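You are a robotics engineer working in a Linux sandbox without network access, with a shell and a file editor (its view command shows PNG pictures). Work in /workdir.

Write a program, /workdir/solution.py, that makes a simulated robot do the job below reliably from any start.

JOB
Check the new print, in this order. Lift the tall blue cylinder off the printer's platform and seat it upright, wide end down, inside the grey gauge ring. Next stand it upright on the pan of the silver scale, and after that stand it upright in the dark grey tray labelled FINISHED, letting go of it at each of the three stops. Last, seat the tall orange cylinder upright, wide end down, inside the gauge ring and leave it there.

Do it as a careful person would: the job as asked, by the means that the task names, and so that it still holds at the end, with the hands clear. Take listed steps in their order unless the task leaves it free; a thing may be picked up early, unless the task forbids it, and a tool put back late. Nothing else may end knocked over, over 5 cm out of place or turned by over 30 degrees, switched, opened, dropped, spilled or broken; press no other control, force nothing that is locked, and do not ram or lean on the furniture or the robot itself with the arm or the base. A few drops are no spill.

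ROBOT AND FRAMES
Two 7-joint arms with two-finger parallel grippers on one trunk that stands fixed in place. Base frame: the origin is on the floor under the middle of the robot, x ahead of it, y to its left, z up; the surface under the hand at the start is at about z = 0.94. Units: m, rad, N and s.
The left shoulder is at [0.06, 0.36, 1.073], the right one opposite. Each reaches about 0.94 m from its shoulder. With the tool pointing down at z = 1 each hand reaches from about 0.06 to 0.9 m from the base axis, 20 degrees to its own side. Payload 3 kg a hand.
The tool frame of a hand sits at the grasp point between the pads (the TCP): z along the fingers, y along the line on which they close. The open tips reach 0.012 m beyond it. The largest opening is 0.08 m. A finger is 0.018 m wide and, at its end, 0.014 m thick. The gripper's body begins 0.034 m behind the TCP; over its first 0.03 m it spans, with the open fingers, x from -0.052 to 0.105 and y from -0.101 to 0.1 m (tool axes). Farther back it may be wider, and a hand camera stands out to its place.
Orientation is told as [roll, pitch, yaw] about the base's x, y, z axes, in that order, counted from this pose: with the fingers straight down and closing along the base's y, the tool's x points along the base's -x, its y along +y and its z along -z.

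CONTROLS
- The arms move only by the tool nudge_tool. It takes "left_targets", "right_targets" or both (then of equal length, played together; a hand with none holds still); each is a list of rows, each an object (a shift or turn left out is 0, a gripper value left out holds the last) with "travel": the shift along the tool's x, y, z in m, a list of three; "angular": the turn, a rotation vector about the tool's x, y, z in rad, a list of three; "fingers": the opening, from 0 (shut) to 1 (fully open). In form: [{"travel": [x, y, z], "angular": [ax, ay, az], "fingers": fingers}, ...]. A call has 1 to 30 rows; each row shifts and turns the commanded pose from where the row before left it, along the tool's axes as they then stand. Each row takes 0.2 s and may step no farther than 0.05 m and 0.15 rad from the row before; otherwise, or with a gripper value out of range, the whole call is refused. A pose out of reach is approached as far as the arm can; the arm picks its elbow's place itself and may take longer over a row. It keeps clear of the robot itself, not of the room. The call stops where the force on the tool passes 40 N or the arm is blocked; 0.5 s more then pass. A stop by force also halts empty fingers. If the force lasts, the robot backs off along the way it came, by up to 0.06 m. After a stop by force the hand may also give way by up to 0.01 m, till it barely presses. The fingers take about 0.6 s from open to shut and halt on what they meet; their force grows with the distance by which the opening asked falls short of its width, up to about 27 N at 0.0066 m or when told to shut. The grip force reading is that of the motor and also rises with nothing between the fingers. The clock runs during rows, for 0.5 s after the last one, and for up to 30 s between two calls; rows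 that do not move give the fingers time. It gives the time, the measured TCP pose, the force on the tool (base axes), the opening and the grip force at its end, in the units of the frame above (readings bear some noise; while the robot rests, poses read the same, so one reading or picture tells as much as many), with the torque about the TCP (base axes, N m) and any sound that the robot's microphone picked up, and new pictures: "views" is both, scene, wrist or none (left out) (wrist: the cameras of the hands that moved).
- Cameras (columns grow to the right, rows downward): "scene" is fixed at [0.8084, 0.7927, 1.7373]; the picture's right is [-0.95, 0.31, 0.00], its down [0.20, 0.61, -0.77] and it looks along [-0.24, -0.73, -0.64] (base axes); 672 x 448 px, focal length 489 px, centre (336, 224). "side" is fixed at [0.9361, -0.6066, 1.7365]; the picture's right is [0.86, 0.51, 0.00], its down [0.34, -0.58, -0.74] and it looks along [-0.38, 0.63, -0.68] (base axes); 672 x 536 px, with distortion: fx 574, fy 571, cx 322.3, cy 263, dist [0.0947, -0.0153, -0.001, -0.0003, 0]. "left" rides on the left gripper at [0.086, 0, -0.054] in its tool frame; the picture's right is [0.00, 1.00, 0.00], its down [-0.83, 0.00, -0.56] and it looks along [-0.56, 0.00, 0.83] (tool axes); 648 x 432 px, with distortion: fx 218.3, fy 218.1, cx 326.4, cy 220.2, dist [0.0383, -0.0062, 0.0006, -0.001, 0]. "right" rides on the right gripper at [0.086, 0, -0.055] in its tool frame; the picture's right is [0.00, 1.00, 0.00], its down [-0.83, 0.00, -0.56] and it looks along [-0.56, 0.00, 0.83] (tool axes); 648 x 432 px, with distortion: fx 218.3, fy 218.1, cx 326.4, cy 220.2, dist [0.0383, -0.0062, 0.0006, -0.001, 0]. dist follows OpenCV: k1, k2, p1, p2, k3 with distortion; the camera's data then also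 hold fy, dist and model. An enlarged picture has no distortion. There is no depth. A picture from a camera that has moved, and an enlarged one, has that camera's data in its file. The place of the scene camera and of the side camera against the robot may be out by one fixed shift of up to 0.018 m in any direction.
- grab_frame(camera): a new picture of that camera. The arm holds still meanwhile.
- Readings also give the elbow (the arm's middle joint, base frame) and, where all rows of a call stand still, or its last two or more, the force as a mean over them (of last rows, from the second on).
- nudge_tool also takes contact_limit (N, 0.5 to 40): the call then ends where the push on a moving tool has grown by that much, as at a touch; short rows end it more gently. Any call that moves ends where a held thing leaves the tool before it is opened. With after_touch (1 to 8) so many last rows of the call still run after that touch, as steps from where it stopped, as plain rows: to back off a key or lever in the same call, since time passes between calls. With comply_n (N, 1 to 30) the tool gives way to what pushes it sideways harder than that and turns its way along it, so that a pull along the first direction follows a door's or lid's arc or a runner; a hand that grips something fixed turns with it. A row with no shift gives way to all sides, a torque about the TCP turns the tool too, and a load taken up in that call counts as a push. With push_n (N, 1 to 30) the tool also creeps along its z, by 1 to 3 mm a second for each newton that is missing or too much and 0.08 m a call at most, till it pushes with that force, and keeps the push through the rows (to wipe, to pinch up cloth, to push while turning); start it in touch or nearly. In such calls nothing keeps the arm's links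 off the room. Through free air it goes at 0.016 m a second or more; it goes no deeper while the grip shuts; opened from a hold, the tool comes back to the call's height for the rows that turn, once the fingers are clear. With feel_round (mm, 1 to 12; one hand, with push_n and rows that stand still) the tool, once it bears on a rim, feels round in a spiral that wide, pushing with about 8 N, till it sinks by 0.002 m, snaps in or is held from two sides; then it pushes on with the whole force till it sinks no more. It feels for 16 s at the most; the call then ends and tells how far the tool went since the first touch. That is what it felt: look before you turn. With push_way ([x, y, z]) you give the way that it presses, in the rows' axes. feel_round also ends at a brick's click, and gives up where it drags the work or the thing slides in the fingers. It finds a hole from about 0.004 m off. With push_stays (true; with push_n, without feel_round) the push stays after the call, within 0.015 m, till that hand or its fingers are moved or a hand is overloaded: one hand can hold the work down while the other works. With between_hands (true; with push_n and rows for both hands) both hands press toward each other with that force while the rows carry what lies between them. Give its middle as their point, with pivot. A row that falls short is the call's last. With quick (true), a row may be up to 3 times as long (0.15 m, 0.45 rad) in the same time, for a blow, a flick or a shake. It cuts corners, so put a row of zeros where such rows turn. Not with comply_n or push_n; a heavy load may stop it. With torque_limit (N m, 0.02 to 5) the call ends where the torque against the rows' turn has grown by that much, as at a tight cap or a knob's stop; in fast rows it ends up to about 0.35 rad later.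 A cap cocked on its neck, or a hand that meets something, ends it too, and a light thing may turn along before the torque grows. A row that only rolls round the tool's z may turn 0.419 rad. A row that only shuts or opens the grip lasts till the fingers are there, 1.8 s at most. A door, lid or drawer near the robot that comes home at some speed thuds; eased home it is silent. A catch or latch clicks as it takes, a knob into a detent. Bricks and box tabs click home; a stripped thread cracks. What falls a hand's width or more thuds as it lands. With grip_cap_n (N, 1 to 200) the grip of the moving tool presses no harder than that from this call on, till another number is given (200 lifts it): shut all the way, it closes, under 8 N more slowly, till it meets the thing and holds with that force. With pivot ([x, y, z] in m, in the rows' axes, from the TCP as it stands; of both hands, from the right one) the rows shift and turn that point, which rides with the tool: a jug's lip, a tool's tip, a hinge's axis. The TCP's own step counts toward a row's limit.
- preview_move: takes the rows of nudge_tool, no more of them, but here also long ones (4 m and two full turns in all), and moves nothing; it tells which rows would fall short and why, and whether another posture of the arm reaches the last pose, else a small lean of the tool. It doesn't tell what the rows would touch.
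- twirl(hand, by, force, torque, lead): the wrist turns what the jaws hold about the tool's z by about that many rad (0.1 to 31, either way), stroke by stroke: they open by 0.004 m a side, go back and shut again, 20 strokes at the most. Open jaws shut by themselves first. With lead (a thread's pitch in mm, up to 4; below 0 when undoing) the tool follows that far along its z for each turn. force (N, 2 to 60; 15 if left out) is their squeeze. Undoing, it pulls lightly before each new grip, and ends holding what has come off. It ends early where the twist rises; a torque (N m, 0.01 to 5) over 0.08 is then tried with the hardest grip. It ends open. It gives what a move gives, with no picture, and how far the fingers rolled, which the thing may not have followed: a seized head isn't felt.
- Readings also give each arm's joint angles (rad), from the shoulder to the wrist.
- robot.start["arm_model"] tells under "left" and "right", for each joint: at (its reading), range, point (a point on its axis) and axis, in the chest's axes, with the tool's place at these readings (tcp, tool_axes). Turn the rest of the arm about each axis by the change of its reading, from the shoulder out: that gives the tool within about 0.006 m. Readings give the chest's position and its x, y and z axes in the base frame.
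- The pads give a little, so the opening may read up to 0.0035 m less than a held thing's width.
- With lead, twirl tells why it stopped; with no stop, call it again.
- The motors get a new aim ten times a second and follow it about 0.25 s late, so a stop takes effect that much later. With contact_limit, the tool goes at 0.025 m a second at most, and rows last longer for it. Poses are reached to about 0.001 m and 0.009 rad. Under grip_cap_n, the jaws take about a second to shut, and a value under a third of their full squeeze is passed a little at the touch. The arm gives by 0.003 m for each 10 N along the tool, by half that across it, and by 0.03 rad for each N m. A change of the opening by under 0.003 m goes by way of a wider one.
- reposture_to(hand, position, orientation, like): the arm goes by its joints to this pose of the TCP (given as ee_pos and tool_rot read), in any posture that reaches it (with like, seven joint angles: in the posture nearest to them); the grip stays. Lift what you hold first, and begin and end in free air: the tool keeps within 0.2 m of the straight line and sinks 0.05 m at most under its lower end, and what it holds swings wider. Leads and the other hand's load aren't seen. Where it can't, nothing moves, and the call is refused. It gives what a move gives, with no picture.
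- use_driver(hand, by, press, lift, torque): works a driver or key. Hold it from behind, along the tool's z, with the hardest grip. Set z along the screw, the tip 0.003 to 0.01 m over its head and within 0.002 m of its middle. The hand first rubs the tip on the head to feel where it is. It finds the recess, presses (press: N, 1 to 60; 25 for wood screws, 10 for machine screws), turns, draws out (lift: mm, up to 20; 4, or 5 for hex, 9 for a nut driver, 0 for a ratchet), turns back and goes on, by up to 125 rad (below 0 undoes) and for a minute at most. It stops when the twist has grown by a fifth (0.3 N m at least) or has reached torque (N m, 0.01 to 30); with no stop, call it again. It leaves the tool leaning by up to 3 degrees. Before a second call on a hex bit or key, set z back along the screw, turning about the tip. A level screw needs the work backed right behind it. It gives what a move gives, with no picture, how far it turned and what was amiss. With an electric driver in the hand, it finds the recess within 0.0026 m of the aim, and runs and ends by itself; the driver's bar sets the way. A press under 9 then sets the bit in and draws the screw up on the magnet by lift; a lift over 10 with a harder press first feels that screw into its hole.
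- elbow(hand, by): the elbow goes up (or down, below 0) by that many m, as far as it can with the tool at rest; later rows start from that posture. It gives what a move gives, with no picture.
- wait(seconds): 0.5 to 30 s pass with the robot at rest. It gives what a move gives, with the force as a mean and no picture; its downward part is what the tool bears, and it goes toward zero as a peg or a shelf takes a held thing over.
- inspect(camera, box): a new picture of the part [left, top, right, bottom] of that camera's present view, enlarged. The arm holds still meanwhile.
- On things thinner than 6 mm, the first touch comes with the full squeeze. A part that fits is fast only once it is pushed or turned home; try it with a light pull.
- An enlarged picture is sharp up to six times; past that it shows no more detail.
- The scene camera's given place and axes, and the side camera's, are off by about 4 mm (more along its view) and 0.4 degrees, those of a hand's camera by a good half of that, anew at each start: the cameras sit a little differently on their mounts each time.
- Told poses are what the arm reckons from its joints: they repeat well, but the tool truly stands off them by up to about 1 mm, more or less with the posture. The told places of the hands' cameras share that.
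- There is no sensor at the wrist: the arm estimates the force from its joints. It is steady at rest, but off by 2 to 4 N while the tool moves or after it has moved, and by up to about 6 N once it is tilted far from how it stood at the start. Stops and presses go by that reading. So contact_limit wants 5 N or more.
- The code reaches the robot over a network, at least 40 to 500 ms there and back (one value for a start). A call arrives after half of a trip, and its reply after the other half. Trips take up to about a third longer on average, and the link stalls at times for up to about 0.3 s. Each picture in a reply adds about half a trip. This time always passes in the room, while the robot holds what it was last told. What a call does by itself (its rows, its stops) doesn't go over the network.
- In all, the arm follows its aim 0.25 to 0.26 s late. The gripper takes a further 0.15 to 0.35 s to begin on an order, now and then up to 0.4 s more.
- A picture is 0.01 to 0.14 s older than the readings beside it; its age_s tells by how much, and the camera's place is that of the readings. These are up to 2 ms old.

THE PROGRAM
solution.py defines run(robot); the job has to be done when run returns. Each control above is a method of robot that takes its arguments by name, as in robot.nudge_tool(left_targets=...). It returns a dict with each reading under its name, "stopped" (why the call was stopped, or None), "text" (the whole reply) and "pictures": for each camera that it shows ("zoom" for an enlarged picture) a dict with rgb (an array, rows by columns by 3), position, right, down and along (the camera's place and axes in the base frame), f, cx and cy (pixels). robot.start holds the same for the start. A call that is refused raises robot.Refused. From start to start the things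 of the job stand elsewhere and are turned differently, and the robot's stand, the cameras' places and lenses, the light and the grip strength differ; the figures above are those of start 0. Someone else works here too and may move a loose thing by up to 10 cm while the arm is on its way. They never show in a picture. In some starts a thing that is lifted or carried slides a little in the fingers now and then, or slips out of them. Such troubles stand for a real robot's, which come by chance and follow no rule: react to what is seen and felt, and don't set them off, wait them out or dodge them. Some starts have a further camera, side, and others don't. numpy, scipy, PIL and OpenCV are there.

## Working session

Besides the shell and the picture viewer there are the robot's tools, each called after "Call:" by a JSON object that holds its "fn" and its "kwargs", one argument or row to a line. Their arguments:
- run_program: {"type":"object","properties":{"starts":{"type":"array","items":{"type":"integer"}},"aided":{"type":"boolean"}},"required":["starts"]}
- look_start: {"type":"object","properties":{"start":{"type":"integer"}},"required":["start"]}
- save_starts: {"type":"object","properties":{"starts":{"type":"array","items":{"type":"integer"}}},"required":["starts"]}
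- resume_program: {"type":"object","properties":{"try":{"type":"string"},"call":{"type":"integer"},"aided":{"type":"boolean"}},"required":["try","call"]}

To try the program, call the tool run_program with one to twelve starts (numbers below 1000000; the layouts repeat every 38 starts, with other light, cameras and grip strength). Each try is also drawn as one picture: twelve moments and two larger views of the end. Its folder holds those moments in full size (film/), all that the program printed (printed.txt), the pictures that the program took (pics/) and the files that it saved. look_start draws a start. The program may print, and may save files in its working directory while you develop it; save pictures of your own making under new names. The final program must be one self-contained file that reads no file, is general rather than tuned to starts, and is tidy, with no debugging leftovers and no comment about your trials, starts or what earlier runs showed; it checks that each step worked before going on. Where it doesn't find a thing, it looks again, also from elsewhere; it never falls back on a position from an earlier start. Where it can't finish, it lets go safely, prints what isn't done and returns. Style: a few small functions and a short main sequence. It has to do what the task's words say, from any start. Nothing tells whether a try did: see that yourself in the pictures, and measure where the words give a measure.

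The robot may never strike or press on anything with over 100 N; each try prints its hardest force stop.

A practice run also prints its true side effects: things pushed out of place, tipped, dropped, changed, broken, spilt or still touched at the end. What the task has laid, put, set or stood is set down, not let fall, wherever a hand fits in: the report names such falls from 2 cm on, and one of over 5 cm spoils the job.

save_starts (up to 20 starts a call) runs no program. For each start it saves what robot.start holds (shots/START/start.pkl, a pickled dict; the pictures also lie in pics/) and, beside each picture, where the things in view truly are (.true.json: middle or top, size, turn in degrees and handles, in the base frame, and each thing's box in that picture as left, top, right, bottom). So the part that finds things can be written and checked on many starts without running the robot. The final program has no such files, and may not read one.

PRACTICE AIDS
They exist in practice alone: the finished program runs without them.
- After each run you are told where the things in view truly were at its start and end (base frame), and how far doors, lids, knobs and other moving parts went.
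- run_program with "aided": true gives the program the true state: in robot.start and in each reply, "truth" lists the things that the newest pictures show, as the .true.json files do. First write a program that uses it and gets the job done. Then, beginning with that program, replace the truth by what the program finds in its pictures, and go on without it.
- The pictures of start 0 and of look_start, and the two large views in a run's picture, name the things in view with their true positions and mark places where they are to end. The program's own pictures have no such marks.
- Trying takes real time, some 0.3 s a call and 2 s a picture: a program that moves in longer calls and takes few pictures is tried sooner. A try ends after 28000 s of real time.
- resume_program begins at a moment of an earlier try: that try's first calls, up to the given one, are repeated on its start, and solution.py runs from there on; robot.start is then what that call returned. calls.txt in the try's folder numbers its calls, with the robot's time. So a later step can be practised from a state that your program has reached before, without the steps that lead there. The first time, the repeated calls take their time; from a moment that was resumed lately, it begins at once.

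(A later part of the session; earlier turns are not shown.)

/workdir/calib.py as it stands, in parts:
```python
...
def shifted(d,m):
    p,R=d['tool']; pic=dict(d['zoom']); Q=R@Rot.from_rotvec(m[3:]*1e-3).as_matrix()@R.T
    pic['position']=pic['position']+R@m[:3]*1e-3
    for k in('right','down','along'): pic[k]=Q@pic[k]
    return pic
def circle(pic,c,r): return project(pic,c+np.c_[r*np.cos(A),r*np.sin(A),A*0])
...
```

```bash
cd /workdir
cat > dev/p_head.py <<'E'
"""Check a print: blue cylinder to gauge ring, scale and tray, then orange cylinder to the ring.

Things are found by fitting their known shapes to the pictures. A pose is a 4 x 4 matrix in the
base frame. A cylinder's pose lies in the middle of its foot, with z along its axis and x pointing
away from the hand that takes it.
"""
import itertools

import cv2
import numpy as np
from scipy.ndimage import map_coordinates
from scipy.optimize import least_squares
from scipy.spatial.transform import Rotation

TABLE = 0.94
BENCH = np.array([[0.12, -0.55], [1.10, 0.65]])  # corners of the area that is searched

# The cylinder is two convex parts, each given as circles (radius, height).
FOOT_R, STEM_R, HEIGHT = 0.0316, 0.016, 0.138
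CYLINDER = ([(FOOT_R, 0.0), (FOOT_R, 0.011), (STEM_R, 0.049)],
            [(STEM_R, 0.049), (STEM_R, 0.132), (0.0123, HEIGHT)])
COLOURS = {"blue": ((90, 100, 20), (110, 255, 255)), "orange": ((4, 135, 45), (17, 255, 255))}

BORE_R, RING_R = 0.032, 0.047
RIM = {"ring": 0.024, "scale": 0.018, "tray": 0.035}  # heights over the table
FLOOR = {"ring": 0.006, "scale": 0.018, "tray": 0.004}
BOXES = {"scale": (0.22, 0.17), "tray": (0.196, 0.136)}
DISPLAY_AT, PAN_AT = 0.086, -0.018  # along the scale, from its middle


E
cat > dev/p_vision.py <<'E'
# ---------------------------------------------------------------- geometry

def frame(point=(0, 0, 0), yaw=0.0, pitch=0.0):
    """The pose at a point, turned about z and then about its own y (degrees)."""
    pose = np.eye(4)
    pose[:3, :3] = Rotation.from_euler("ZY", [yaw, pitch], degrees=True).as_matrix()
    pose[:3, 3] = point
    return pose


def apply(pose, points):
    return np.asarray(points, float) @ pose[:3, :3].T + pose[:3, 3]


def circles(rings, count=48):
    """Points on circles (radius, height) round the z axis."""
    angle = np.linspace(0, 2 * np.pi, count, endpoint=False)
    return np.vstack([np.c_[r * np.cos(angle), r * np.sin(angle), np.full(count, h)] for r, h in rings])


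def bearing(vector):
    return np.degrees(np.arctan2(vector[1], vector[0]))


def lean(pose):
    """The angle between a pose's z axis and the vertical, in degrees."""
    return np.degrees(np.arccos(np.clip(pose[2, 2], -1, 1)))


def normals(loop, span=1):
    """Unit normals of a closed line in a plane."""
    along = np.roll(loop, -span, 0) - np.roll(loop, span, 0)
    return along[:, 1::-1] * [1, -1] / (np.linalg.norm(along, axis=1, keepdims=True) + 1e-12)


# ---------------------------------------------------------------- pictures

def project(pic, points):
    """The pixels at which points show; points behind the camera land far outside."""
    offset = points - pic["position"]
    depth = np.maximum(offset @ pic["along"], 1e-4)
    x, y = offset @ pic["right"] / depth, offset @ pic["down"] / depth
    k1, k2, p1, p2, k3 = pic.get("dist", np.zeros(5))
    r2 = np.minimum(x * x + y * y, 4.0)
    gain = 1 + r2 * (k1 + r2 * (k2 + r2 * k3))
    u = x * gain + 2 * p1 * np.clip(x * y, -2, 2) + p2 * (r2 + 2 * np.minimum(x * x, 4))
    v = y * gain + 2 * p2 * np.clip(x * y, -2, 2) + p1 * (r2 + 2 * np.minimum(y * y, 4))
    return np.stack([pic["cx"] + pic["f"] * u, pic["cy"] + pic.get("fy", pic["f"]) * v], -1)


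def ray(pic, pixel):
    """The line of sight through a pixel, scaled to unit depth (distortion left aside)."""
    x, y = (pixel - np.array([pic["cx"], pic["cy"]])) / pic["f"]
    return pic["along"] + x * pic["right"] + y * pic["down"]


def at_height(pic, pixel, z):
    sight = ray(pic, pixel)
    return pic["position"] + sight * (z - pic["position"][2]) / min(sight[2], -0.01)


def within(pic, pixels, margin=3):
    size = np.array(pic["rgb"].shape[1::-1])
    return np.all((pixels >= margin) & (pixels < size - margin), axis=-1)


def snap(pic, pixels, across, reach):
    """Move each pixel along its normal to the strongest colour edge within reach."""
    steps = np.arange(-reach, reach + 0.01, 0.25)
    line = pixels[:, None] + steps[:, None] * across[:, None]
    image = cv2.GaussianBlur(pic["rgb"].astype(np.float32), (0, 0), 1)
    colours = np.stack([map_coordinates(image[..., c], line[..., ::-1].T, mode="nearest") for c in range(3)])
    strength = np.linalg.norm(np.gradient(colours, axis=1), axis=0)
    return line[np.arange(len(line)), strength.argmax(0)]


def hull(pic, points):
    pixels = project(pic, points)
    return pixels[cv2.convexHull(pixels.astype(np.float32), returnPoints=False)[:, 0]]


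def outside(polygon, pixels):
    """How far pixels lie outside a convex polygon (below 0: inside)."""
    side = np.roll(polygon, -1, 0) - polygon
    normal = side[:, ::-1] * [1, -1] / (np.linalg.norm(side, axis=1, keepdims=True) + 1e-12)
    return (pixels @ normal.T - (polygon * normal).sum(1)).max(1)


# ---------------------------------------------------------------- finding cylinders

PARTS = [circles(part) for part in CYLINDER]


def blobs(pic, colour):
    """The outlines of the largest patches of a colour."""
    hsv = cv2.cvtColor(cv2.GaussianBlur(pic["rgb"], (0, 0), 0.8), cv2.COLOR_RGB2HSV)
    mask = cv2.morphologyEx(cv2.inRange(hsv, *COLOURS[colour]), cv2.MORPH_CLOSE, np.ones((3, 3)))
    found, _ = cv2.findContours(mask, cv2.RETR_EXTERNAL, cv2.CHAIN_APPROX_NONE)
    return sorted((c[:, 0] for c in found if cv2.contourArea(c) > 150), key=cv2.contourArea)[::-1][:8]


def overlap(pic, blob, pose):
    """Intersection over union of a patch and the silhouette of a cylinder at that pose."""
    seen, model = np.zeros((2,) + pic["rgb"].shape[:2], np.uint8)
    cv2.fillPoly(seen, [blob], 1)
    for part in PARTS:
        corners = np.clip(hull(pic, apply(pose, part)), -5000, 5000)
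        cv2.fillPoly(model, [corners.round().astype(np.int32)], 1)
    return (seen & model).sum() / (seen | model).sum()


def fit_cylinder(pic, blob, guess, give):
    """The cylinder pose whose silhouette follows a patch; give (rad) is how freely it may tilt."""
    every = max(1, len(blob) // 200)
    edge = snap(pic, blob[::every].astype(float), normals(blob, 4)[::every], 2.5)
    edge = edge[within(pic, edge)]

    def posed(change):
        step = frame(change[:3] + [0, 0, HEIGHT / 2])
        step[:3, :3] = Rotation.from_rotvec([*change[3:], 0]).as_matrix()
        return guess @ step @ frame((0, 0, -HEIGHT / 2))

    def misfit(change):
        gaps = [outside(hull(pic, apply(posed(change), part)), edge) for part in PARTS]
        return np.r_[np.minimum(*gaps), np.repeat(change[3:] / give, 8)]

    change = np.zeros(5)
    for loss, scale in (("soft_l1", 2.0), ("cauchy", 0.7)):
        change = least_squares(misfit, change, loss=loss, f_scale=scale, x_scale=[1, 1, 1, 15, 15],
                               ftol=1e-4, max_nfev=25).x
    return posed(change)


def guesses(pic, blob):
    """Rough poses for a patch, each with its freedom to tilt: standing, and lying either way round."""
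    middle = blob.mean(0)
    sight = ray(pic, middle)
    depth = pic["f"] * np.sqrt(0.0048 * np.linalg.norm(sight) / cv2.contourArea(blob))
    yield frame(pic["position"] + sight * depth - [0, 0, HEIGHT / 2]), 0.01
    spread = (blob - middle) @ np.linalg.svd(blob - middle, full_matrices=False)[2][0]
    ends = [at_height(pic, blob[i], TABLE + 0.025) for i in (spread.argmin(), spread.argmax())]
    if 0.07 < np.linalg.norm(ends[0] - ends[1]) < 0.22:
        for foot, top in (ends, ends[::-1]):
            yield frame((foot + top) / 2, bearing(top - foot), 96) @ frame((0, 0, -HEIGHT / 2)), 0.1


def at_rest(pose, colour):
    """Whether a cylinder can be there: on the bench, or for the blue one on the printer's platform."""
    lowest = apply(pose, np.vstack(PARTS))[:, 2].min() - TABLE
    on_bench = np.all((pose[:2, 3] > BENCH[0]) & (pose[:2, 3] < BENCH[1]))
    return on_bench and -0.035 < lowest < (0.16 if colour == "blue" else 0.05)


def find_cylinder(pic, colour):
    """The pose of the cylinder of that colour in a picture, or None."""
    best, found = 0.7, None
    for blob in blobs(pic, colour):
        for guess, give in guesses(pic, blob):
            pose = fit_cylinder(pic, blob, guess, give)
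            score = overlap(pic, blob, pose) - (0.03 if lean(pose) > 20 else 0)
            in_view = within(pic, project(pic, apply(pose, np.vstack(PARTS)))).mean()
            if score > best and in_view > 0.6 and at_rest(pose, colour):
                best, found = score, pose
    return found


def refit_cylinder(pic, colour, guess):
    """The exact pose of a cylinder that is expected near a pose, or None."""
    blob = max(blobs(pic, colour), key=lambda b: overlap(pic, b, guess), default=None)
    if blob is None or overlap(pic, blob, guess) < 0.2:
        return None
    pose = fit_cylinder(pic, blob, guess, 0.3)
    return pose if overlap(pic, blob, pose) > 0.7 else None


# ---------------------------------------------------------------- finding ring, scale and tray

CELL = 0.0025  # size of a pixel in the view from above


def outlines(name):
    """The closed edges on top of a flat thing, round its middle."""
    if name == "ring":
        return [circles([(r, 0)], 60) for r in (BORE_R, RING_R - 0.001)]
    corners = np.array([[1, 1, 0], [-1, 1, 0], [-1, -1, 0], [1, -1, 0], [1, 1, 0]]) * [*BOXES[name], 0] / 2
    return [np.vstack([np.linspace(a, b, 50)[4:-4] for a, b in zip(corners, corners[1:])])]


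def edge_map(pic, z):
    """Edges as seen from above at a height: unit vectors at twice their angle, faded where weak."""
    x, y = np.meshgrid(*(np.arange(lo, hi, CELL) for lo, hi in BENCH.T))
    pixels = project(pic, np.dstack([x, y, np.full_like(x, z)])).astype(np.float32)
    view = cv2.remap(np.log(pic["rgb"] + np.float32(20)), pixels, None, cv2.INTER_LINEAR,
                     borderMode=cv2.BORDER_REPLICATE)
    gy, gx = np.gradient(cv2.GaussianBlur(view, (0, 0), 0.8), axis=(0, 1))
    doubled = np.dstack([(gx * gx - gy * gy).mean(2), (2 * gx * gy).mean(2)])
    fade = within(pic, pixels) / ((gx * gx + gy * gy).mean(2) + 0.015 ** 2)
    return (doubled * fade[..., None]).astype(np.float32)


def matches(edges, name, yaw):
    """For each place, how well the thing's outline, turned by yaw, lies on the edges."""
    loops = [apply(frame(yaw=yaw), loop) for loop in outlines(name)]
    nx, ny = np.vstack([normals(loop) for loop in loops]).T
    cells = (np.vstack(loops)[:, :2] / CELL).round().astype(int)
    half = np.abs(cells).max()
    kernel = np.zeros((2 * half + 1, 2 * half + 1, 2), np.float32)
    np.add.at(kernel, (cells[:, 1] + half, cells[:, 0] + half), np.c_[nx * nx - ny * ny, 2 * nx * ny])
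    return sum(cv2.filter2D(edges[..., c], -1, kernel[..., c], borderType=cv2.BORDER_CONSTANT)
               for c in range(2)) / len(cells)


def colour_at(pic, pose, points):
    """The median colour at points given in a thing's frame."""
    pixels = project(pic, apply(pose, points))
    pixels = pixels[within(pic, pixels)].astype(int)
    return np.median(pic["rgb"][pixels[:, 1], pixels[:, 0]], axis=0) + 1 if len(pixels) else np.ones(3)


def display_green(pic, pose):
    """How green the place of the scale's display is."""
    r, g, b = colour_at(pic, pose, circles([(0.004, 0), (0.008, 0)]) * [1, 3, 1] + [DISPLAY_AT, 0, 0])
    return g / np.sqrt(r * b)


def looks_like(pic, name, pose):
    """Whether the colours within an outline suit the thing."""
    face = colour_at(pic, pose, circles([(0.039 if name == "ring" else 0.05, 0)]))
    table = colour_at(pic, pose, circles([(0.07 if name == "ring" else 0.15, -RIM[name])]))
    shade, blueness = face.mean() / table.mean(), face[2] / face[0] * table[0] / table[2]
    if name == "scale":
        return shade > 0.45 and display_green(pic, pose) > 1.04
    return (0.4 < shade < 1 and 1.03 < blueness < 1.6) if name == "ring" else (shade < 0.85 and blueness > 1.2)


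def find_flat(pic, name):
    """The pose of the top of the ring, scale or tray in a picture, or None."""
    edges = edge_map(pic, TABLE + RIM[name])
    peaks = []
    for yaw in [0] if name == "ring" else range(0, 180, 2):
        score = matches(edges, name, yaw)
        rows, columns = np.nonzero((score > 0.5) & (score == cv2.dilate(score, np.ones((9, 9)))))
        peaks += [(score[r, c], *(BENCH[0] + CELL * np.array([c, r])), yaw) for r, c in zip(rows, columns)]
    for score, x, y, yaw in sorted(peaks, reverse=True):
        both = [frame((x, y, TABLE + RIM[name]), yaw + turn) for turn in (0, 180)]
        pose = max(both, key=lambda p: display_green(pic, p))
        if looks_like(pic, name, pose):
            return pose
    return None


def refit_ring(pic, guess):
    """The exact pose of the ring's rim in an enlarged picture, or None."""
    parts = [circles([(BORE_R + 0.0002, -0.0003)], 90),
             circles([(RING_R - 0.0015, 0), (RING_R, -0.0015), (RING_R, -RIM["ring"])], 90)]
    centre = guess[:3, 3]
    per_metre = pic["f"] / ((centre - pic["position"]) @ pic["along"])
    for reach in (0.006, 0.003, 0.0012):
        loops = [hull(pic, part + centre) for part in parts]
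        edges = [snap(pic, loop, normals(loop), reach * per_metre) for loop in loops]
        edges = [edge[within(pic, edge)] for edge in edges]
        if min(map(len, edges)) < 30:
            return None
        fit = least_squares(lambda c: np.concatenate([outside(hull(pic, part + c), edge) / per_metre
                                                      for part, edge in zip(parts, edges)]),
                            centre, loss="cauchy", f_scale=reach / 4, gtol=None)
        centre = fit.x
    return frame(centre) if np.mean(np.abs(fit.fun) < 0.0004) > 0.55 else None


E
cat > evalv.py <<'E'
import pickle,numpy as np,time
exec(open('dev/p_head.py').read()+open('dev/p_vision.py').read())
from calib import shifted
np.set_printoptions(precision=1,suppress=True,linewidth=150)
for run,ring,blue,orange,M,th in[('009_start0',(.63,-.03,.964),(.96,-.217,1.044),(.424,.256,.94),([-0.17,2.31,-1.07,5.93,-3.13,3.9],[2.43,-0.45,0.41,-1.88,-0.82,2.96]),[-0.45,-0.68,-1.52,-1.24,-1.6,-0.96,-0.58,-0.42,0.61]),('009_start9',(.53,-.03,.964),(.86,-.217,1.044),(.374,.208,.94),([-1.58,3.21,0.71,-0.64,0.01,0.82],[3.45,0.34,-3.25,-4.08,8.62,-2.5]),[0.02,-0.83,-0.54,-0.47,-0.5,0.1,-0.01,-0.46,0.57])]:
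    for d in pickle.load(open(f'runs/{run}/views.pkl','rb')):
        pic=shifted(d,np.array(M[d['hand']=='left'])); T=np.array(dict(ring=ring,blue=blue,orange=orange)[d['name']]); t=time.time()
        g=find_flat(d['wide'],'ring') if d['name']=='ring' else find_cylinder(d['wide'],d['name'])
        if g is None: print(d['name'],'coarse none'); continue
        t=time.time()-t
        p=refit_ring(pic,g) if d['name']=='ring' else refit_cylinder(pic,d['name'],g)
        print(d['hand'][0],d['name'],'coarse',(g[:3,3]-T)*1e3,'%.1fs'%t,'fine',None if p is None else ((p[:3,3]-T)*1e3,np.degrees(p[:2,2])))
E
python3 evalv.py
```

```text
r ring coarse [ 0.  -2.5  0. ] 0.1s fine (array([-0.1, -1.4, -1.9]), array([0., 0.]))
r ring coarse [ 0.  -2.5  0. ] 0.1s fine (array([-1.5, -1.4, -1.3]), array([0., 0.]))
r ring coarse [ 0.  -2.5  0. ] 0.1s fine (array([ 0.1, -2.5, -0.9]), array([0., 0.]))
r ring coarse [-2.5 -2.5  0. ] 0.1s fine (array([-0.4, -1.1, -1.6]), array([0., 0.]))
r ring coarse [-2.5 -2.5  0. ] 0.1s fine (array([-1.5, -1.3, -0.2]), array([0., 0.]))
r ring coarse [-5. -5.  0.] 0.1s fine (array([-1.4, -1. , -1. ]), array([0., 0.]))
r blue coarse [-0.6 -2.6 -3. ] 0.1s fine (array([-1.8, -1.5, -1.7]), array([2.4, 0.5]))
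r blue coarse [-1.3 -2.7 -2.3] 0.1s fine (array([-3.2, -1.8, -1.1]), array([3.8, 0.7]))
r blue coarse [-0.6 -3.1 -2.7] 0.1s fine (array([-1.5, -1.8, -1.2]), array([ 1.5, -0.2]))
r blue coarse [-1.5 -2.5 -2.2] 0.1s fine (array([-3.2, -2.7, -1.2]), array([3.2, 2.1]))
r blue coarse [-1.6 -2.7 -2.5] 0.1s fine (array([-1.7, -1.8, -0.7]), array([0.3, 0.3]))
r blue coarse [-0.1 -2.4 -3.4] 0.1s fine (array([-2.8, -1.6, -0.9]), array([1.8, 0.2]))
l orange coarse [ 0.5 -0.5  2.3] 1.2s fine (array([-1.2, -0.5,  2.3]), array([-0.2,  0. ]))
l orange coarse [ 1.2 -0.3  1.7] 1.1s fine (array([-0.7, -0.4,  1.6]), array([-0.7,  0. ]))
l orange coarse [-0.1 -1.7  1.5] 0.5s fine (array([-0.8,  0.2,  1.9]), array([-0.2,  0.4]))
l orange coarse [0.3 0.9 1.5] 1.4s fine (array([-0.7, -0.8,  2.1]), array([-0.2, -0.3]))
l orange coarse [ 0.3 -0.9  2.3] 0.4s fine (array([-1.3, -0.2,  2.1]), array([-0.8,  0.5]))
l ring coarse [ 2.5 -0.   0. ] 0.1s fine (array([-0.9, -0.4, -0.6]), array([0., 0.]))
l ring coarse [ 2.5 -2.5  0. ] 0.1s fine (array([-0.4, -0.5, -1.7]), array([0., 0.]))
l ring coarse [0.  2.5 0. ] 0.1s fine (array([-0.9, -0.5, -0.5]), array([0., 0.]))
l ring coarse [ 0.  -2.5  0. ] 0.1s fine (array([-0.8, -0.3, -0.5]), array([0., 0.]))
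r ring coarse [ 0. -5.  0.] 0.1s fine (array([ 0.6, -1. , -2.4]), array([0., 0.]))
r ring coarse [ 2.5 -2.5  0. ] 0.1s fine (array([-0.3, -1. , -1.9]), array([0., 0.]))
r ring coarse [-2.5 -2.5  0. ] 0.1s fine (array([ 0.3, -1.6, -1.5]), array([0., 0.]))
r ring coarse [ 0. -5.  0.] 0.1s fine (array([ 0.3, -0.2, -1.5]), array([0., 0.]))
r ring coarse [ 0. -5.  0.] 0.1s fine (array([-0.4, -0.9, -1.1]), array([0., 0.]))
r ring coarse [-2.5 -5.   0. ] 0.1s fine (array([ 0.3, -0.5, -0.7]), array([0., 0.]))
r blue coarse [-0.3 -4.3 -2.1] 0.1s fine (array([ 0.3, -0.3, -1.9]), array([2.1, 0.3]))
r blue coarse [-1.1 -4.  -1.3] 0.1s fine (array([-1.9, -0.7,  0.2]), array([3.4, 0.5]))
r blue coarse [-1.8 -3.9 -1.4] 0.1s fine (array([ 0.1, -0.6, -1. ]), array([ 1.3, -0.3]))
r blue coarse [ 0.1 -4.1 -1.1] 0.1s fine (array([-0.8, -0.6, -0.6]), array([2. , 1.3]))
r blue coarse [-1.1 -3.9 -1.1] 0.0s fine (array([ 0.1, -0.4, -0.3]), array([0.1, 0.1]))
r blue coarse [-0.3 -4.3 -1.9] 0.1s fine (array([-1.2, -0.5, -0.5]), array([2.6, 0.3]))
l orange coarse [ 5.6 -2.6 -3. ] 0.5s fine (array([-0. , -0.6,  0.4]), array([-0., -0.]))
l orange coarse [ 6.  -2.1 -3.1] 0.5s fine (array([ 0.5, -0.3,  0.1]), array([-0.3, -0. ]))
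l orange coarse [ 0.2 -6.4 -3.7] 0.4s fine (array([ 0.1, -0.5,  0.2]), array([-0.1,  0.1]))
l orange coarse [ 4.5  3.7 -3.8] 1.1s fine (array([ 0.4, -0.2,  0.3]), array([-0.2, -0.1]))
l orange coarse [ 5.2 -5.5 -1. ] 0.3s fine (array([ 0.4, -0.8,  0.5]), array([-0.6,  0.3]))
l ring coarse [ 5. -0.  0.] 0.1s fine (array([ 0.7, -0.4, -2.6]), array([0., 0.]))
l ring coarse [ 2.5 -5.   0. ] 0.1s fine (array([ 0.6, -1.1, -3.7]), array([0., 0.]))
l ring coarse [5.  2.5 0. ] 0.1s fine (array([ 0.5,  0. , -2.2]), array([0., 0.]))
l ring coarse [ 5. -5.  0.] 0.1s fine None
```

```bash
cd /workdir; cat > ev2.py <<'E'
import pickle,numpy as np,time
exec(open('dev/p_head.py').read()+open('dev/p_vision.py').read())
from calib import shifted
D=pickle.load(open('runs/009_start9/views.pkl','rb'))
out=[]
for i,M,T in[(7,[-1.58,3.21,0.71,-0.64,0.01,0.82],(.86-.0005,-.2175,1.044)),(16,[3.45,0.34,-3.25,-4.08,8.62,-2.5],(.374,.2075,.9405))]:
    d=D[i]; pic=shifted(d,np.array(M)); k=3
    im=cv2.resize(pic['rgb'][...,::-1],None,fx=k,fy=k,interpolation=cv2.INTER_CUBIC)
    for part in PARTS:
        for p in hull(pic,apply(frame(T),part)): cv2.circle(im,tuple(((p+.5)*k).astype(int)),1,(0,255,0),-1)
        H=((hull(pic,apply(frame(T),part))+.5)*k)
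        for a,b in zip(H,np.roll(H,1,0)):
            for s in np.linspace(0,1,int(np.linalg.norm(a-b)/12)+1): cv2.circle(im,tuple((a*s+b*(1-s)).astype(int)),1,(0,255,0),-1)
    out.append(im[:,720:1230])
d=D[20]; pic=shifted(d,np.array([3.45,0.34,-3.25,-4.08,8.62,-2.5]))
im=cv2.resize(pic['rgb'][...,::-1],None,fx=3,fy=3,interpolation=cv2.INTER_CUBIC)
for r,h in[(.032,0),(.0455,0),(.047,-.024)]:
    for p in project(pic,circles([(r,h)],60)+[.53,-.0305,.9635]): cv2.circle(im,tuple(((p+.5)*3).astype(int)),1,(0,0,255),-1)
out.append(im[:,430:1400])
cv2.imwrite('mine/m.png',np.hstack(out))
E
python3 ev2.py
```

```text
(no output)
```

View /workdir/mine/m.png

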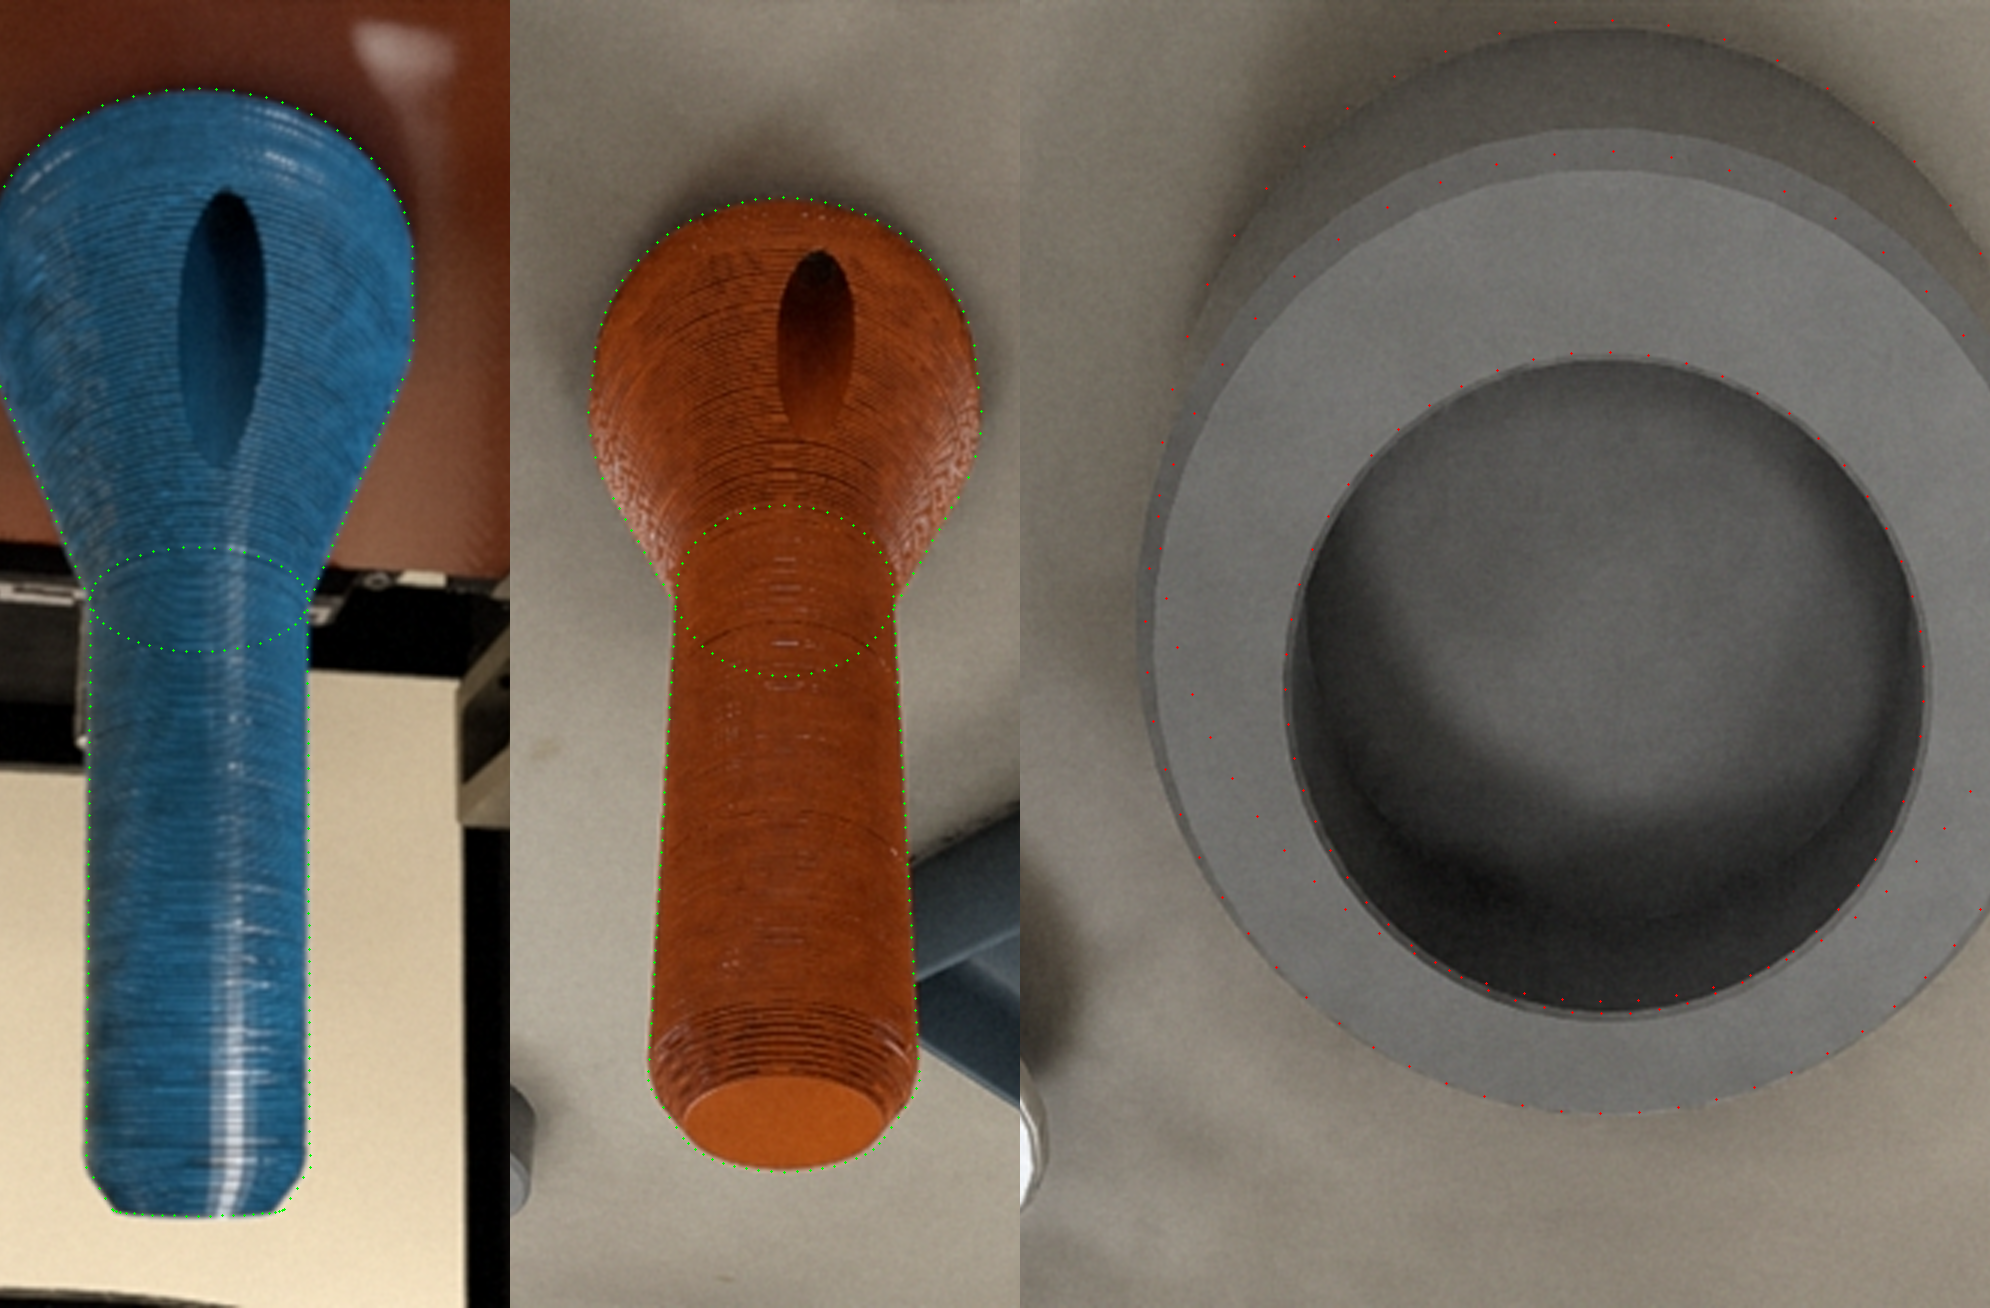

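```bash
cd /workdir; cat > calib2.py <<'E'
import pickle,numpy as np,sys
exec(open('dev/p_head.py').read()+open('dev/p_vision.py').read())
from calib import shifted
np.set_printoptions(precision=2,suppress=True,linewidth=170)
gam=float(sys.argv[1])
S=[('009_start0',(.63,-.03,.964),(.96,-.217,1.044),(.424,.256,.94)),('009_start9',(.53,-.03,.964),(.86,-.217,1.044),(.374,.208,.94))]
D=[]
for k,(run,ring,blue,orange) in enumerate(S):
    for d in pickle.load(open(f'runs/{run}/views.pkl','rb')):
        d['T']=np.array(dict(ring=ring,blue=blue,orange=orange)[d['name']]); d['m']=14+k*21+(d['hand']=='left')*6; d['t']=14+k*21+12+3*['ring','blue','orange'].index(d['name'])
        z=d['zoom']; d['lin']=dict(z,rgb=255*(z['rgb']/255.)**gam)
        if d['name']!='ring':
            b=blobs(z,d['name'])[0]; d['e']=snap(d['lin'],b[::5].astype(float),normals(b,4)[::5],2.5)
        D.append(d)
def cparts(x): s=x*1e-3; return [circles([(s[0],0),(s[0],s[1]),(s[7],s[8]),(s[2],s[3])]),circles([(s[2],s[3]),(s[9],s[4]),(s[5],s[6])])]
def rparts(x): s=x*1e-3; return [circles([(s[10],-.0003)],90),circles([(s[11],0),(s[12],-s[13])],90)]
x0=np.r_[31.6,12,16,50,132,12.3,138,24,31,16,32.2,44.5,47,2,np.zeros(42)]; x=x0.copy()
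sig=np.r_[np.full(14,3.),np.tile(np.r_[np.tile([10,10,10,15,15,15],2),np.full(9,.3)],2)]
def res(x):
    o=[(x-x0)/sig]; C=cparts(x); Rr=rparts(x)
    for d in D:
        pic=shifted(d,x[d['m']:d['m']+6]); T=d['T']+x[d['t']:d['t']+3]*1e-3
        if d['name']=='ring': o+= [outside(hull(pic,p+T),e) for p,e in zip(Rr,d['e'])]
        else: o.append(np.minimum(*[outside(hull(pic,p+T),d['e']) for p in C]))
    return np.concatenate(o)
for reach in (22,8,4):
    for d in D:
        if d['name']=='ring':
            pic=shifted(d,x[d['m']:d['m']+6]); T=d['T']+x[d['t']:d['t']+3]*1e-3
            d['e']=[snap(d['lin'],h,normals(h),reach) for h in [hull(pic,p+T) for p in rparts(x)]]
    r=least_squares(res,x,loss='cauchy',f_scale=reach/6,max_nfev=12); x=r.x
print('gamma',gam,'cyl',x[:10],'ring',x[10:14],'med',np.median(abs(r.fun)))
for k in (0,1): print(x[14+k*21:35+k*21])
PARTS=cparts(x); tl=[]
for d in D:
    if d['name']!='ring':
        pic=shifted(d,x[d['m']:d['m']+6]); T=d['T']+x[d['t']:d['t']+3]*1e-3; b=blobs(pic,d['name'])[0]
        p=fit_cylinder(dict(pic,rgb=d['lin']['rgb']),b,frame(T),0.3); tl.append(np.r_[(p[:3,3]-T)*1e3,np.degrees(p[:2,2])])
tl=np.array(tl); print('tilt x',tl[:,3]); print('rms',np.sqrt((tl**2).mean(0)))
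pickle.dump(x,open(f'cal_{gam}.pkl','wb'))
E
(python3 calib2.py 1.0 > c1.txt & python3 calib2.py 2.2 > c2.txt; wait); cat c1.txt c2.txt
```

```text
gamma 1.0 cyl [ 31.58  11.05  16.1   48.19 131.33  12.28 137.62  24.98  27.33  16.08] ring [31.93 44.85 45.16 -1.19] med 0.6814318120373173
[-1.    1.8  -0.28  2.72 -3.04  0.9   2.27 -0.55  1.17 -1.7  -1.45  2.17 -0.5  -0.52 -1.06 -1.11 -1.23 -0.1  -0.6  -0.49  0.83]
[-1.11  3.03  1.06 -1.55 -2.6  -0.1   4.55  0.26 -3.63 -3.87  5.24 -3.44  0.22 -0.53 -0.95 -0.18 -0.47  0.14 -0.01 -0.5   0.58]
tilt x [ 2.73  4.45  2.15  3.88  0.93  0.13 -0.05 -0.52 -0.09 -0.1  -0.39  2.67  3.86  1.55  2.71  0.46  2.63 -0.01 -0.27 -0.11 -0.16 -0.28]
rms [0.72 0.28 0.64 1.99 0.72]
gamma 2.2 cyl [ 31.48  11.36  16.08  48.23 131.16  12.29 137.54  -7.58  28.33  16.09] ring [32.15 44.81 45.18 -1.06] med 0.8296235605976676
[-1.03  2.52  0.22  5.27 -2.05  3.56  1.55 -0.52  0.73 -1.33  1.52  1.87 -0.51 -0.6  -0.91 -0.91 -1.12 -0.36 -0.59 -0.47  1.4 ]
[-0.47  3.35  1.23 -0.23 -5.01  1.18  4.04  0.27 -3.53 -3.89  7.17 -3.67  0.18 -0.71 -0.91 -0.06 -0.48  0.13 -0.02 -0.45  0.73]
tilt x [ 2.35  4.05  2.16  4.48  0.6   3.15  0.08 -0.38  0.02 -0.05 -0.32  2.02  3.24  1.1   2.99  0.26  2.82  0.01 -0.39 -0.07 -0.15 -0.3 ]
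rms [0.85 0.34 0.51 2.03 0.79]
```

```bash
cd /workdir; cat > ev3.py <<'E'
import pickle,numpy as np
exec(open('dev/p_head.py').read()+open('dev/p_vision.py').read())
from calib import shifted
np.set_printoptions(precision=1,suppress=True,linewidth=200)
x=pickle.load(open('cal_1.0.pkl','rb'))
hs=np.r_[20,30,40,55,60,70,80,90,100,110,120,127]*1e-3
print(hs*1e3)
for k,(run,T) in enumerate([('009_start0',(.96,-.217,1.044)),('009_start9',(.86,-.217,1.044))]):
  for d in pickle.load(open(f'runs/{run}/views.pkl','rb'))[6:9]:
    pic=shifted(d,x[14+k*21:20+k*21]); Tt=np.array(T)+x[14+k*21+15:14+k*21+18]*1e-3
    b=blobs(pic,'blue')[0]; e=snap(pic,b.astype(float),normals(b,4),2.5)
    for name,pose in (('true',frame(Tt)),('fit ',fit_cylinder(pic,b,frame(Tt),0.3))):
        r=np.minimum(*[outside(hull(pic,apply(pose,p)),e) for p in PARTS])
        v=project(pic,Tt+hs[:,None]*[0,0,1])[:,1]; u=project(pic,Tt[None])[0,0]
        print(name,np.array([np.mean([np.median(r[(abs(e[:,1]-vv)<4)&(s*(e[:,0]-u)>0)]) for s in(1,-1)]) for vv in v]),'ends %.1f %.1f'%(np.median(r[e[:,1]<e[:,1].min()+4]),np.median(r[e[:,1]>e[:,1].max()-3])),'px/mm %.1f'%(pic['f']/np.linalg.norm(pic['position']-Tt-[0,0,.1])/1e3),np.degrees(pose[:2,2]))
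E
python3 ev3.py
```

```text
[ 20.  30.  40.  55.  60.  70.  80.  90. 100. 110. 120. 127.]
true [  0.4   0.1  -3.3  -4.1  -0.9  -4.5  -1.2  -1.4  -4.1  -1.6 -13.4 -11.3] ends -0.1 -4.8 px/mm 2.3 [0. 0.]
fit  [  1.5   1.   -2.5  -3.6  -0.4  -3.9  -0.5  -0.5  -3.2  -0.6 -12.3 -10.2] ends 0.6 -1.8 px/mm 2.3 [2.4 0.5]
true [ -0.4  -0.6  -4.9  -1.8  -1.2  -1.7  -1.3 -10.5 -12.5 -12.8 -10.  -10.7] ends 0.2 -0.5 px/mm 2.3 [0. 0.]
fit  [  0.5   0.2  -4.4  -1.2  -0.5  -0.8  -0.3  -9.4 -11.2 -11.4  -8.3  -8.9] ends 1.1 2.2 px/mm 2.3 [3.8 0.8]
true [  0.5   0.4  -0.3  -0.1  -0.7  -0.5  -0.2  -0.6 -13.3 -13.1 -13.1 -13.1] ends -1.4 -2.4 px/mm 2.3 [0. 0.]
fit  [  1.    0.9   0.1   0.3  -0.3  -0.    0.4   0.  -12.7 -12.4 -12.4 -12.1] ends 0.2 -0.3 px/mm 2.3 [ 1.5 -0.1]
true [  0.4   0.1  -0.5  -1.2  -0.5  -3.4  -1.5  -1.   -0.8  -1.  -12.6 -11.7] ends 0.7 -5.1 px/mm 2.3 [0. 0.]
fit  [  1.8   1.4   0.6  -0.7   0.1  -2.7  -0.8  -0.2  -0.   -0.1 -11.7 -10.2] ends 0.4 -1.0 px/mm 2.3 [1.9 0.3]
true [  0.5  -0.1  -4.7  -2.1  -1.1  -2.1  -0.9  -1.5 -12.4 -11.8 -11.4 -10.8] ends 0.3 -0.4 px/mm 2.3 [0. 0.]
fit  [  0.8   0.1  -4.6  -1.7  -0.7  -1.5  -0.2  -0.7 -11.4 -10.7 -10.2  -9.4] ends 1.2 0.4 px/mm 2.3 [3.2 0.5]
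true [  0.3   0.2  -0.3  -0.8   0.3  -0.1   0.2  -0.2  -1.  -12.8 -12.9 -13.1] ends 0.0 -3.0 px/mm 2.3 [0. 0.]
fit  [  1.1   0.9   0.3  -0.4   0.7   0.3   0.6   0.2  -0.5 -12.3 -12.3 -11.7] ends 0.3 -0.4 px/mm 2.3 [ 1.1 -0.3]
```

```bash
cd /workdir; python3 - <<'E'
s=open('dev/p_vision.py').read()
a=s.index('def fit_cylinder'); b=s.index('def guesses')
s=s[:a]+'''def gaps(pic, pose, pixels):
    """How far pixels lie outside the silhouette of a cylinder at that pose."""
    return np.minimum(*(outside(hull(pic, apply(pose, part)), pixels) for part in PARTS))


def fit_cylinder(pic, edge, guess, give, noise):
    """The cylinder pose whose silhouette follows edge pixels; give (rad) is how freely it may tilt."""
    edge = edge[within(pic, edge)]

    def posed(change):
        step = frame(change[:3] + [0, 0, HEIGHT / 2])
        step[:3, :3] = Rotation.from_rotvec([*change[3:], 0]).as_matrix()
        return guess @ step @ frame((0, 0, -HEIGHT / 2))

    fit = least_squares(lambda c: np.r_[gaps(pic, posed(c), edge), np.repeat(c[3:] / give, 8)], np.zeros(5),
                        loss="soft_l1" if noise > 1 else "cauchy", f_scale=noise, x_scale=[1, 1, 1, 15, 15],
                        ftol=1e-4, max_nfev=30)
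    return posed(fit.x)


'''+s[b:]
s=s.replace('''            pose = fit_cylinder(pic, blob, guess, give)
''','''            pose = fit_cylinder(pic, resample(blob, 120), guess, give, 1.5)
''')
s=s.replace('''    pose = fit_cylinder(pic, blob, guess, 0.3)
    return''','''    pose = fit_cylinder(pic, resample(blob, 200), guess, 0.3, 1.5)
    for reach in (5, 2.5):
        loops = [resample(hull(pic, apply(pose, part)), 150) for part in PARTS]
        pixels, across = np.vstack(loops), np.vstack([normals(loop) for loop in loops])
        shown = gaps(pic, pose, pixels) > -0.5
        pose = fit_cylinder(pic, snap(pic, pixels[shown], across[shown], reach), pose, 0.3, reach / 5)
    return''')
s=s.replace('''def normals(loop, span=1):
    """Unit normals of a closed line in a plane."""
    along = np.roll(loop, -span, 0) - np.roll(loop, span, 0)
    return along[:, 1::-1] * [1, -1] / (np.linalg.norm(along, axis=1, keepdims=True) + 1e-12)
''','''def normals(loop):
    """Unit normals of a closed line in a plane."""
    along = np.roll(loop, -1, 0) - np.roll(loop, 1, 0)
    return along[:, 1::-1] * [1, -1] / (np.linalg.norm(along, axis=1, keepdims=True) + 1e-12)


def resample(loop, count):
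    """Evenly spaced points on a closed line."""
    loop = np.vstack([loop, loop[:1]])
    way = np.r_[0, np.cumsum(np.linalg.norm(np.diff(loop, axis=0), axis=1))]
    return np.c_[tuple(np.interp(np.arange(count) * way[-1] / count, way, axis) for axis in loop.T)]
''')
s=s.replace("mask = cv2.morphologyEx(cv2.inRange(hsv, *COLOURS[colour]), cv2.MORPH_CLOSE, np.ones((3, 3)))","glints = np.ones((2 * int(pic[\"f\"] / 110) + 1,) * 2)\n    mask = cv2.morphologyEx(cv2.inRange(hsv, *COLOURS[colour]), cv2.MORPH_CLOSE, glints)")
s=s.replace('''    parts = [circles([(BORE_R + 0.0002, -0.0003)], 90),
             circles([(RING_R - 0.0015, 0), (RING_R, -0.0015), (RING_R, -RIM["ring"])], 90)]
''','''    parts = [circles(edge, 90) for edge in RING_EDGES]
''')
open('dev/p_vision.py','w').write(s)
s=open('dev/p_head.py').read()
s=s.replace('(FOOT_R, 0.011), (STEM_R, 0.049)],','(FOOT_R, 0.012), (STEM_R, 0.0495)],').replace('[(STEM_R, 0.049), (STEM_R, 0.132), (0.0123, HEIGHT)]','[(STEM_R, 0.0495), (STEM_R, 0.1315), (0.0123, HEIGHT)]')
s=s.replace('RIM = {','RING_EDGES = ([(BORE_R, -0.0003)], [(0.0448, 0.0), (RING_R, -0.0022)])  # bore and bevelled outside\nRIM = {')
open('dev/p_head.py','w').write(s)
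s=open('calib2.py').read()
s=s.replace("""            b=blobs(z,d['name'])[0]; d['e']=snap(d['lin'],b[::5].astype(float),normals(b,4)[::5],2.5)
""","""            pose=refit_cylinder(z,d['name'],frame(d['T'])); L=[resample(hull(z,apply(pose,p)),120) for p in PARTS]; px=np.vstack(L); n=np.vstack([normals(l) for l in L]); m=gaps(z,pose,px)>-.5
            d['e']=snap(d['lin'],px[m],n[m],3.5)
""")
s=s.replace("max_nfev=12","max_nfev=14,x_scale='jac'").replace("p=fit_cylinder(dict(pic,rgb=d['lin']['rgb']),b,frame(T),0.3)","p=fit_cylinder(pic,d['e'],frame(T),0.3,0.5)")
s=s.replace("[(s[11],0),(s[12],-s[13])]","[(s[11],0)]")
open('calib2.py','w').write(s)
E
(python3 calib2.py 1.0 > c1.txt & python3 calib2.py 2.2 > c2.txt; wait); cat c1.txt c2.txt
```

```text
gamma 1.0 cyl [ 31.63  11.01  16.39  48.46 131.58  11.8  137.83  23.74  30.48  16.12] ring [31.99 45.24 47.    2.  ] med 0.5173591425171935
[-0.84  2.21 -0.26  4.6  -2.56  1.44  2.97 -0.51  1.19 -1.78 -3.79  2.43 -0.48 -0.52 -1.1  -1.24 -1.45 -0.25 -0.58 -0.47  0.6 ]
[-1.2   3.19  1.07 -0.44 -0.82 -1.86  5.67  0.17 -3.19 -3.95  1.51 -4.08  0.04 -0.66 -0.93 -0.24 -0.69 -0.16  0.01 -0.53  0.08]
tilt x [ 0.57  1.32  1.11  0.15 -0.17  0.59  0.02 -0.55 -0.04 -0.01 -0.08  0.37  1.23  0.68 -0.21 -0.4   0.57 -0.01 -0.5  -0.07 -0.11 -0.01]
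rms [0.33 0.17 0.27 0.56 0.09]
gamma 2.2 cyl [ 31.56  11.26  16.4   48.06 131.45  11.84 137.92  23.71  30.42  16.22] ring [32.45 45.37 47.    2.  ] med 0.55497325286467
[-0.77  2.49 -0.14  5.98 -2.06  2.45  2.93 -0.39  1.03 -1.63 -2.86  3.48 -0.45 -0.59 -0.88 -1.08 -1.48 -0.46 -0.58 -0.45  0.57]
[-0.63  3.11  0.99 -0.47 -2.97 -2.67  5.76  0.36 -3.49 -3.89  1.83 -2.89  0.17 -0.63 -0.96 -0.11 -0.73 -0.17 -0.   -0.45  0.11]
tilt x [ 0.34  0.97  0.83  0.63 -0.09  0.54  0.06 -0.55  0.04 -0.02  0.04 -0.01  0.74  0.26  0.16 -0.23  0.31 -0.02 -0.77 -0.06 -0.11  0.08]
rms [0.35 0.22 0.32 0.43 0.09]
```

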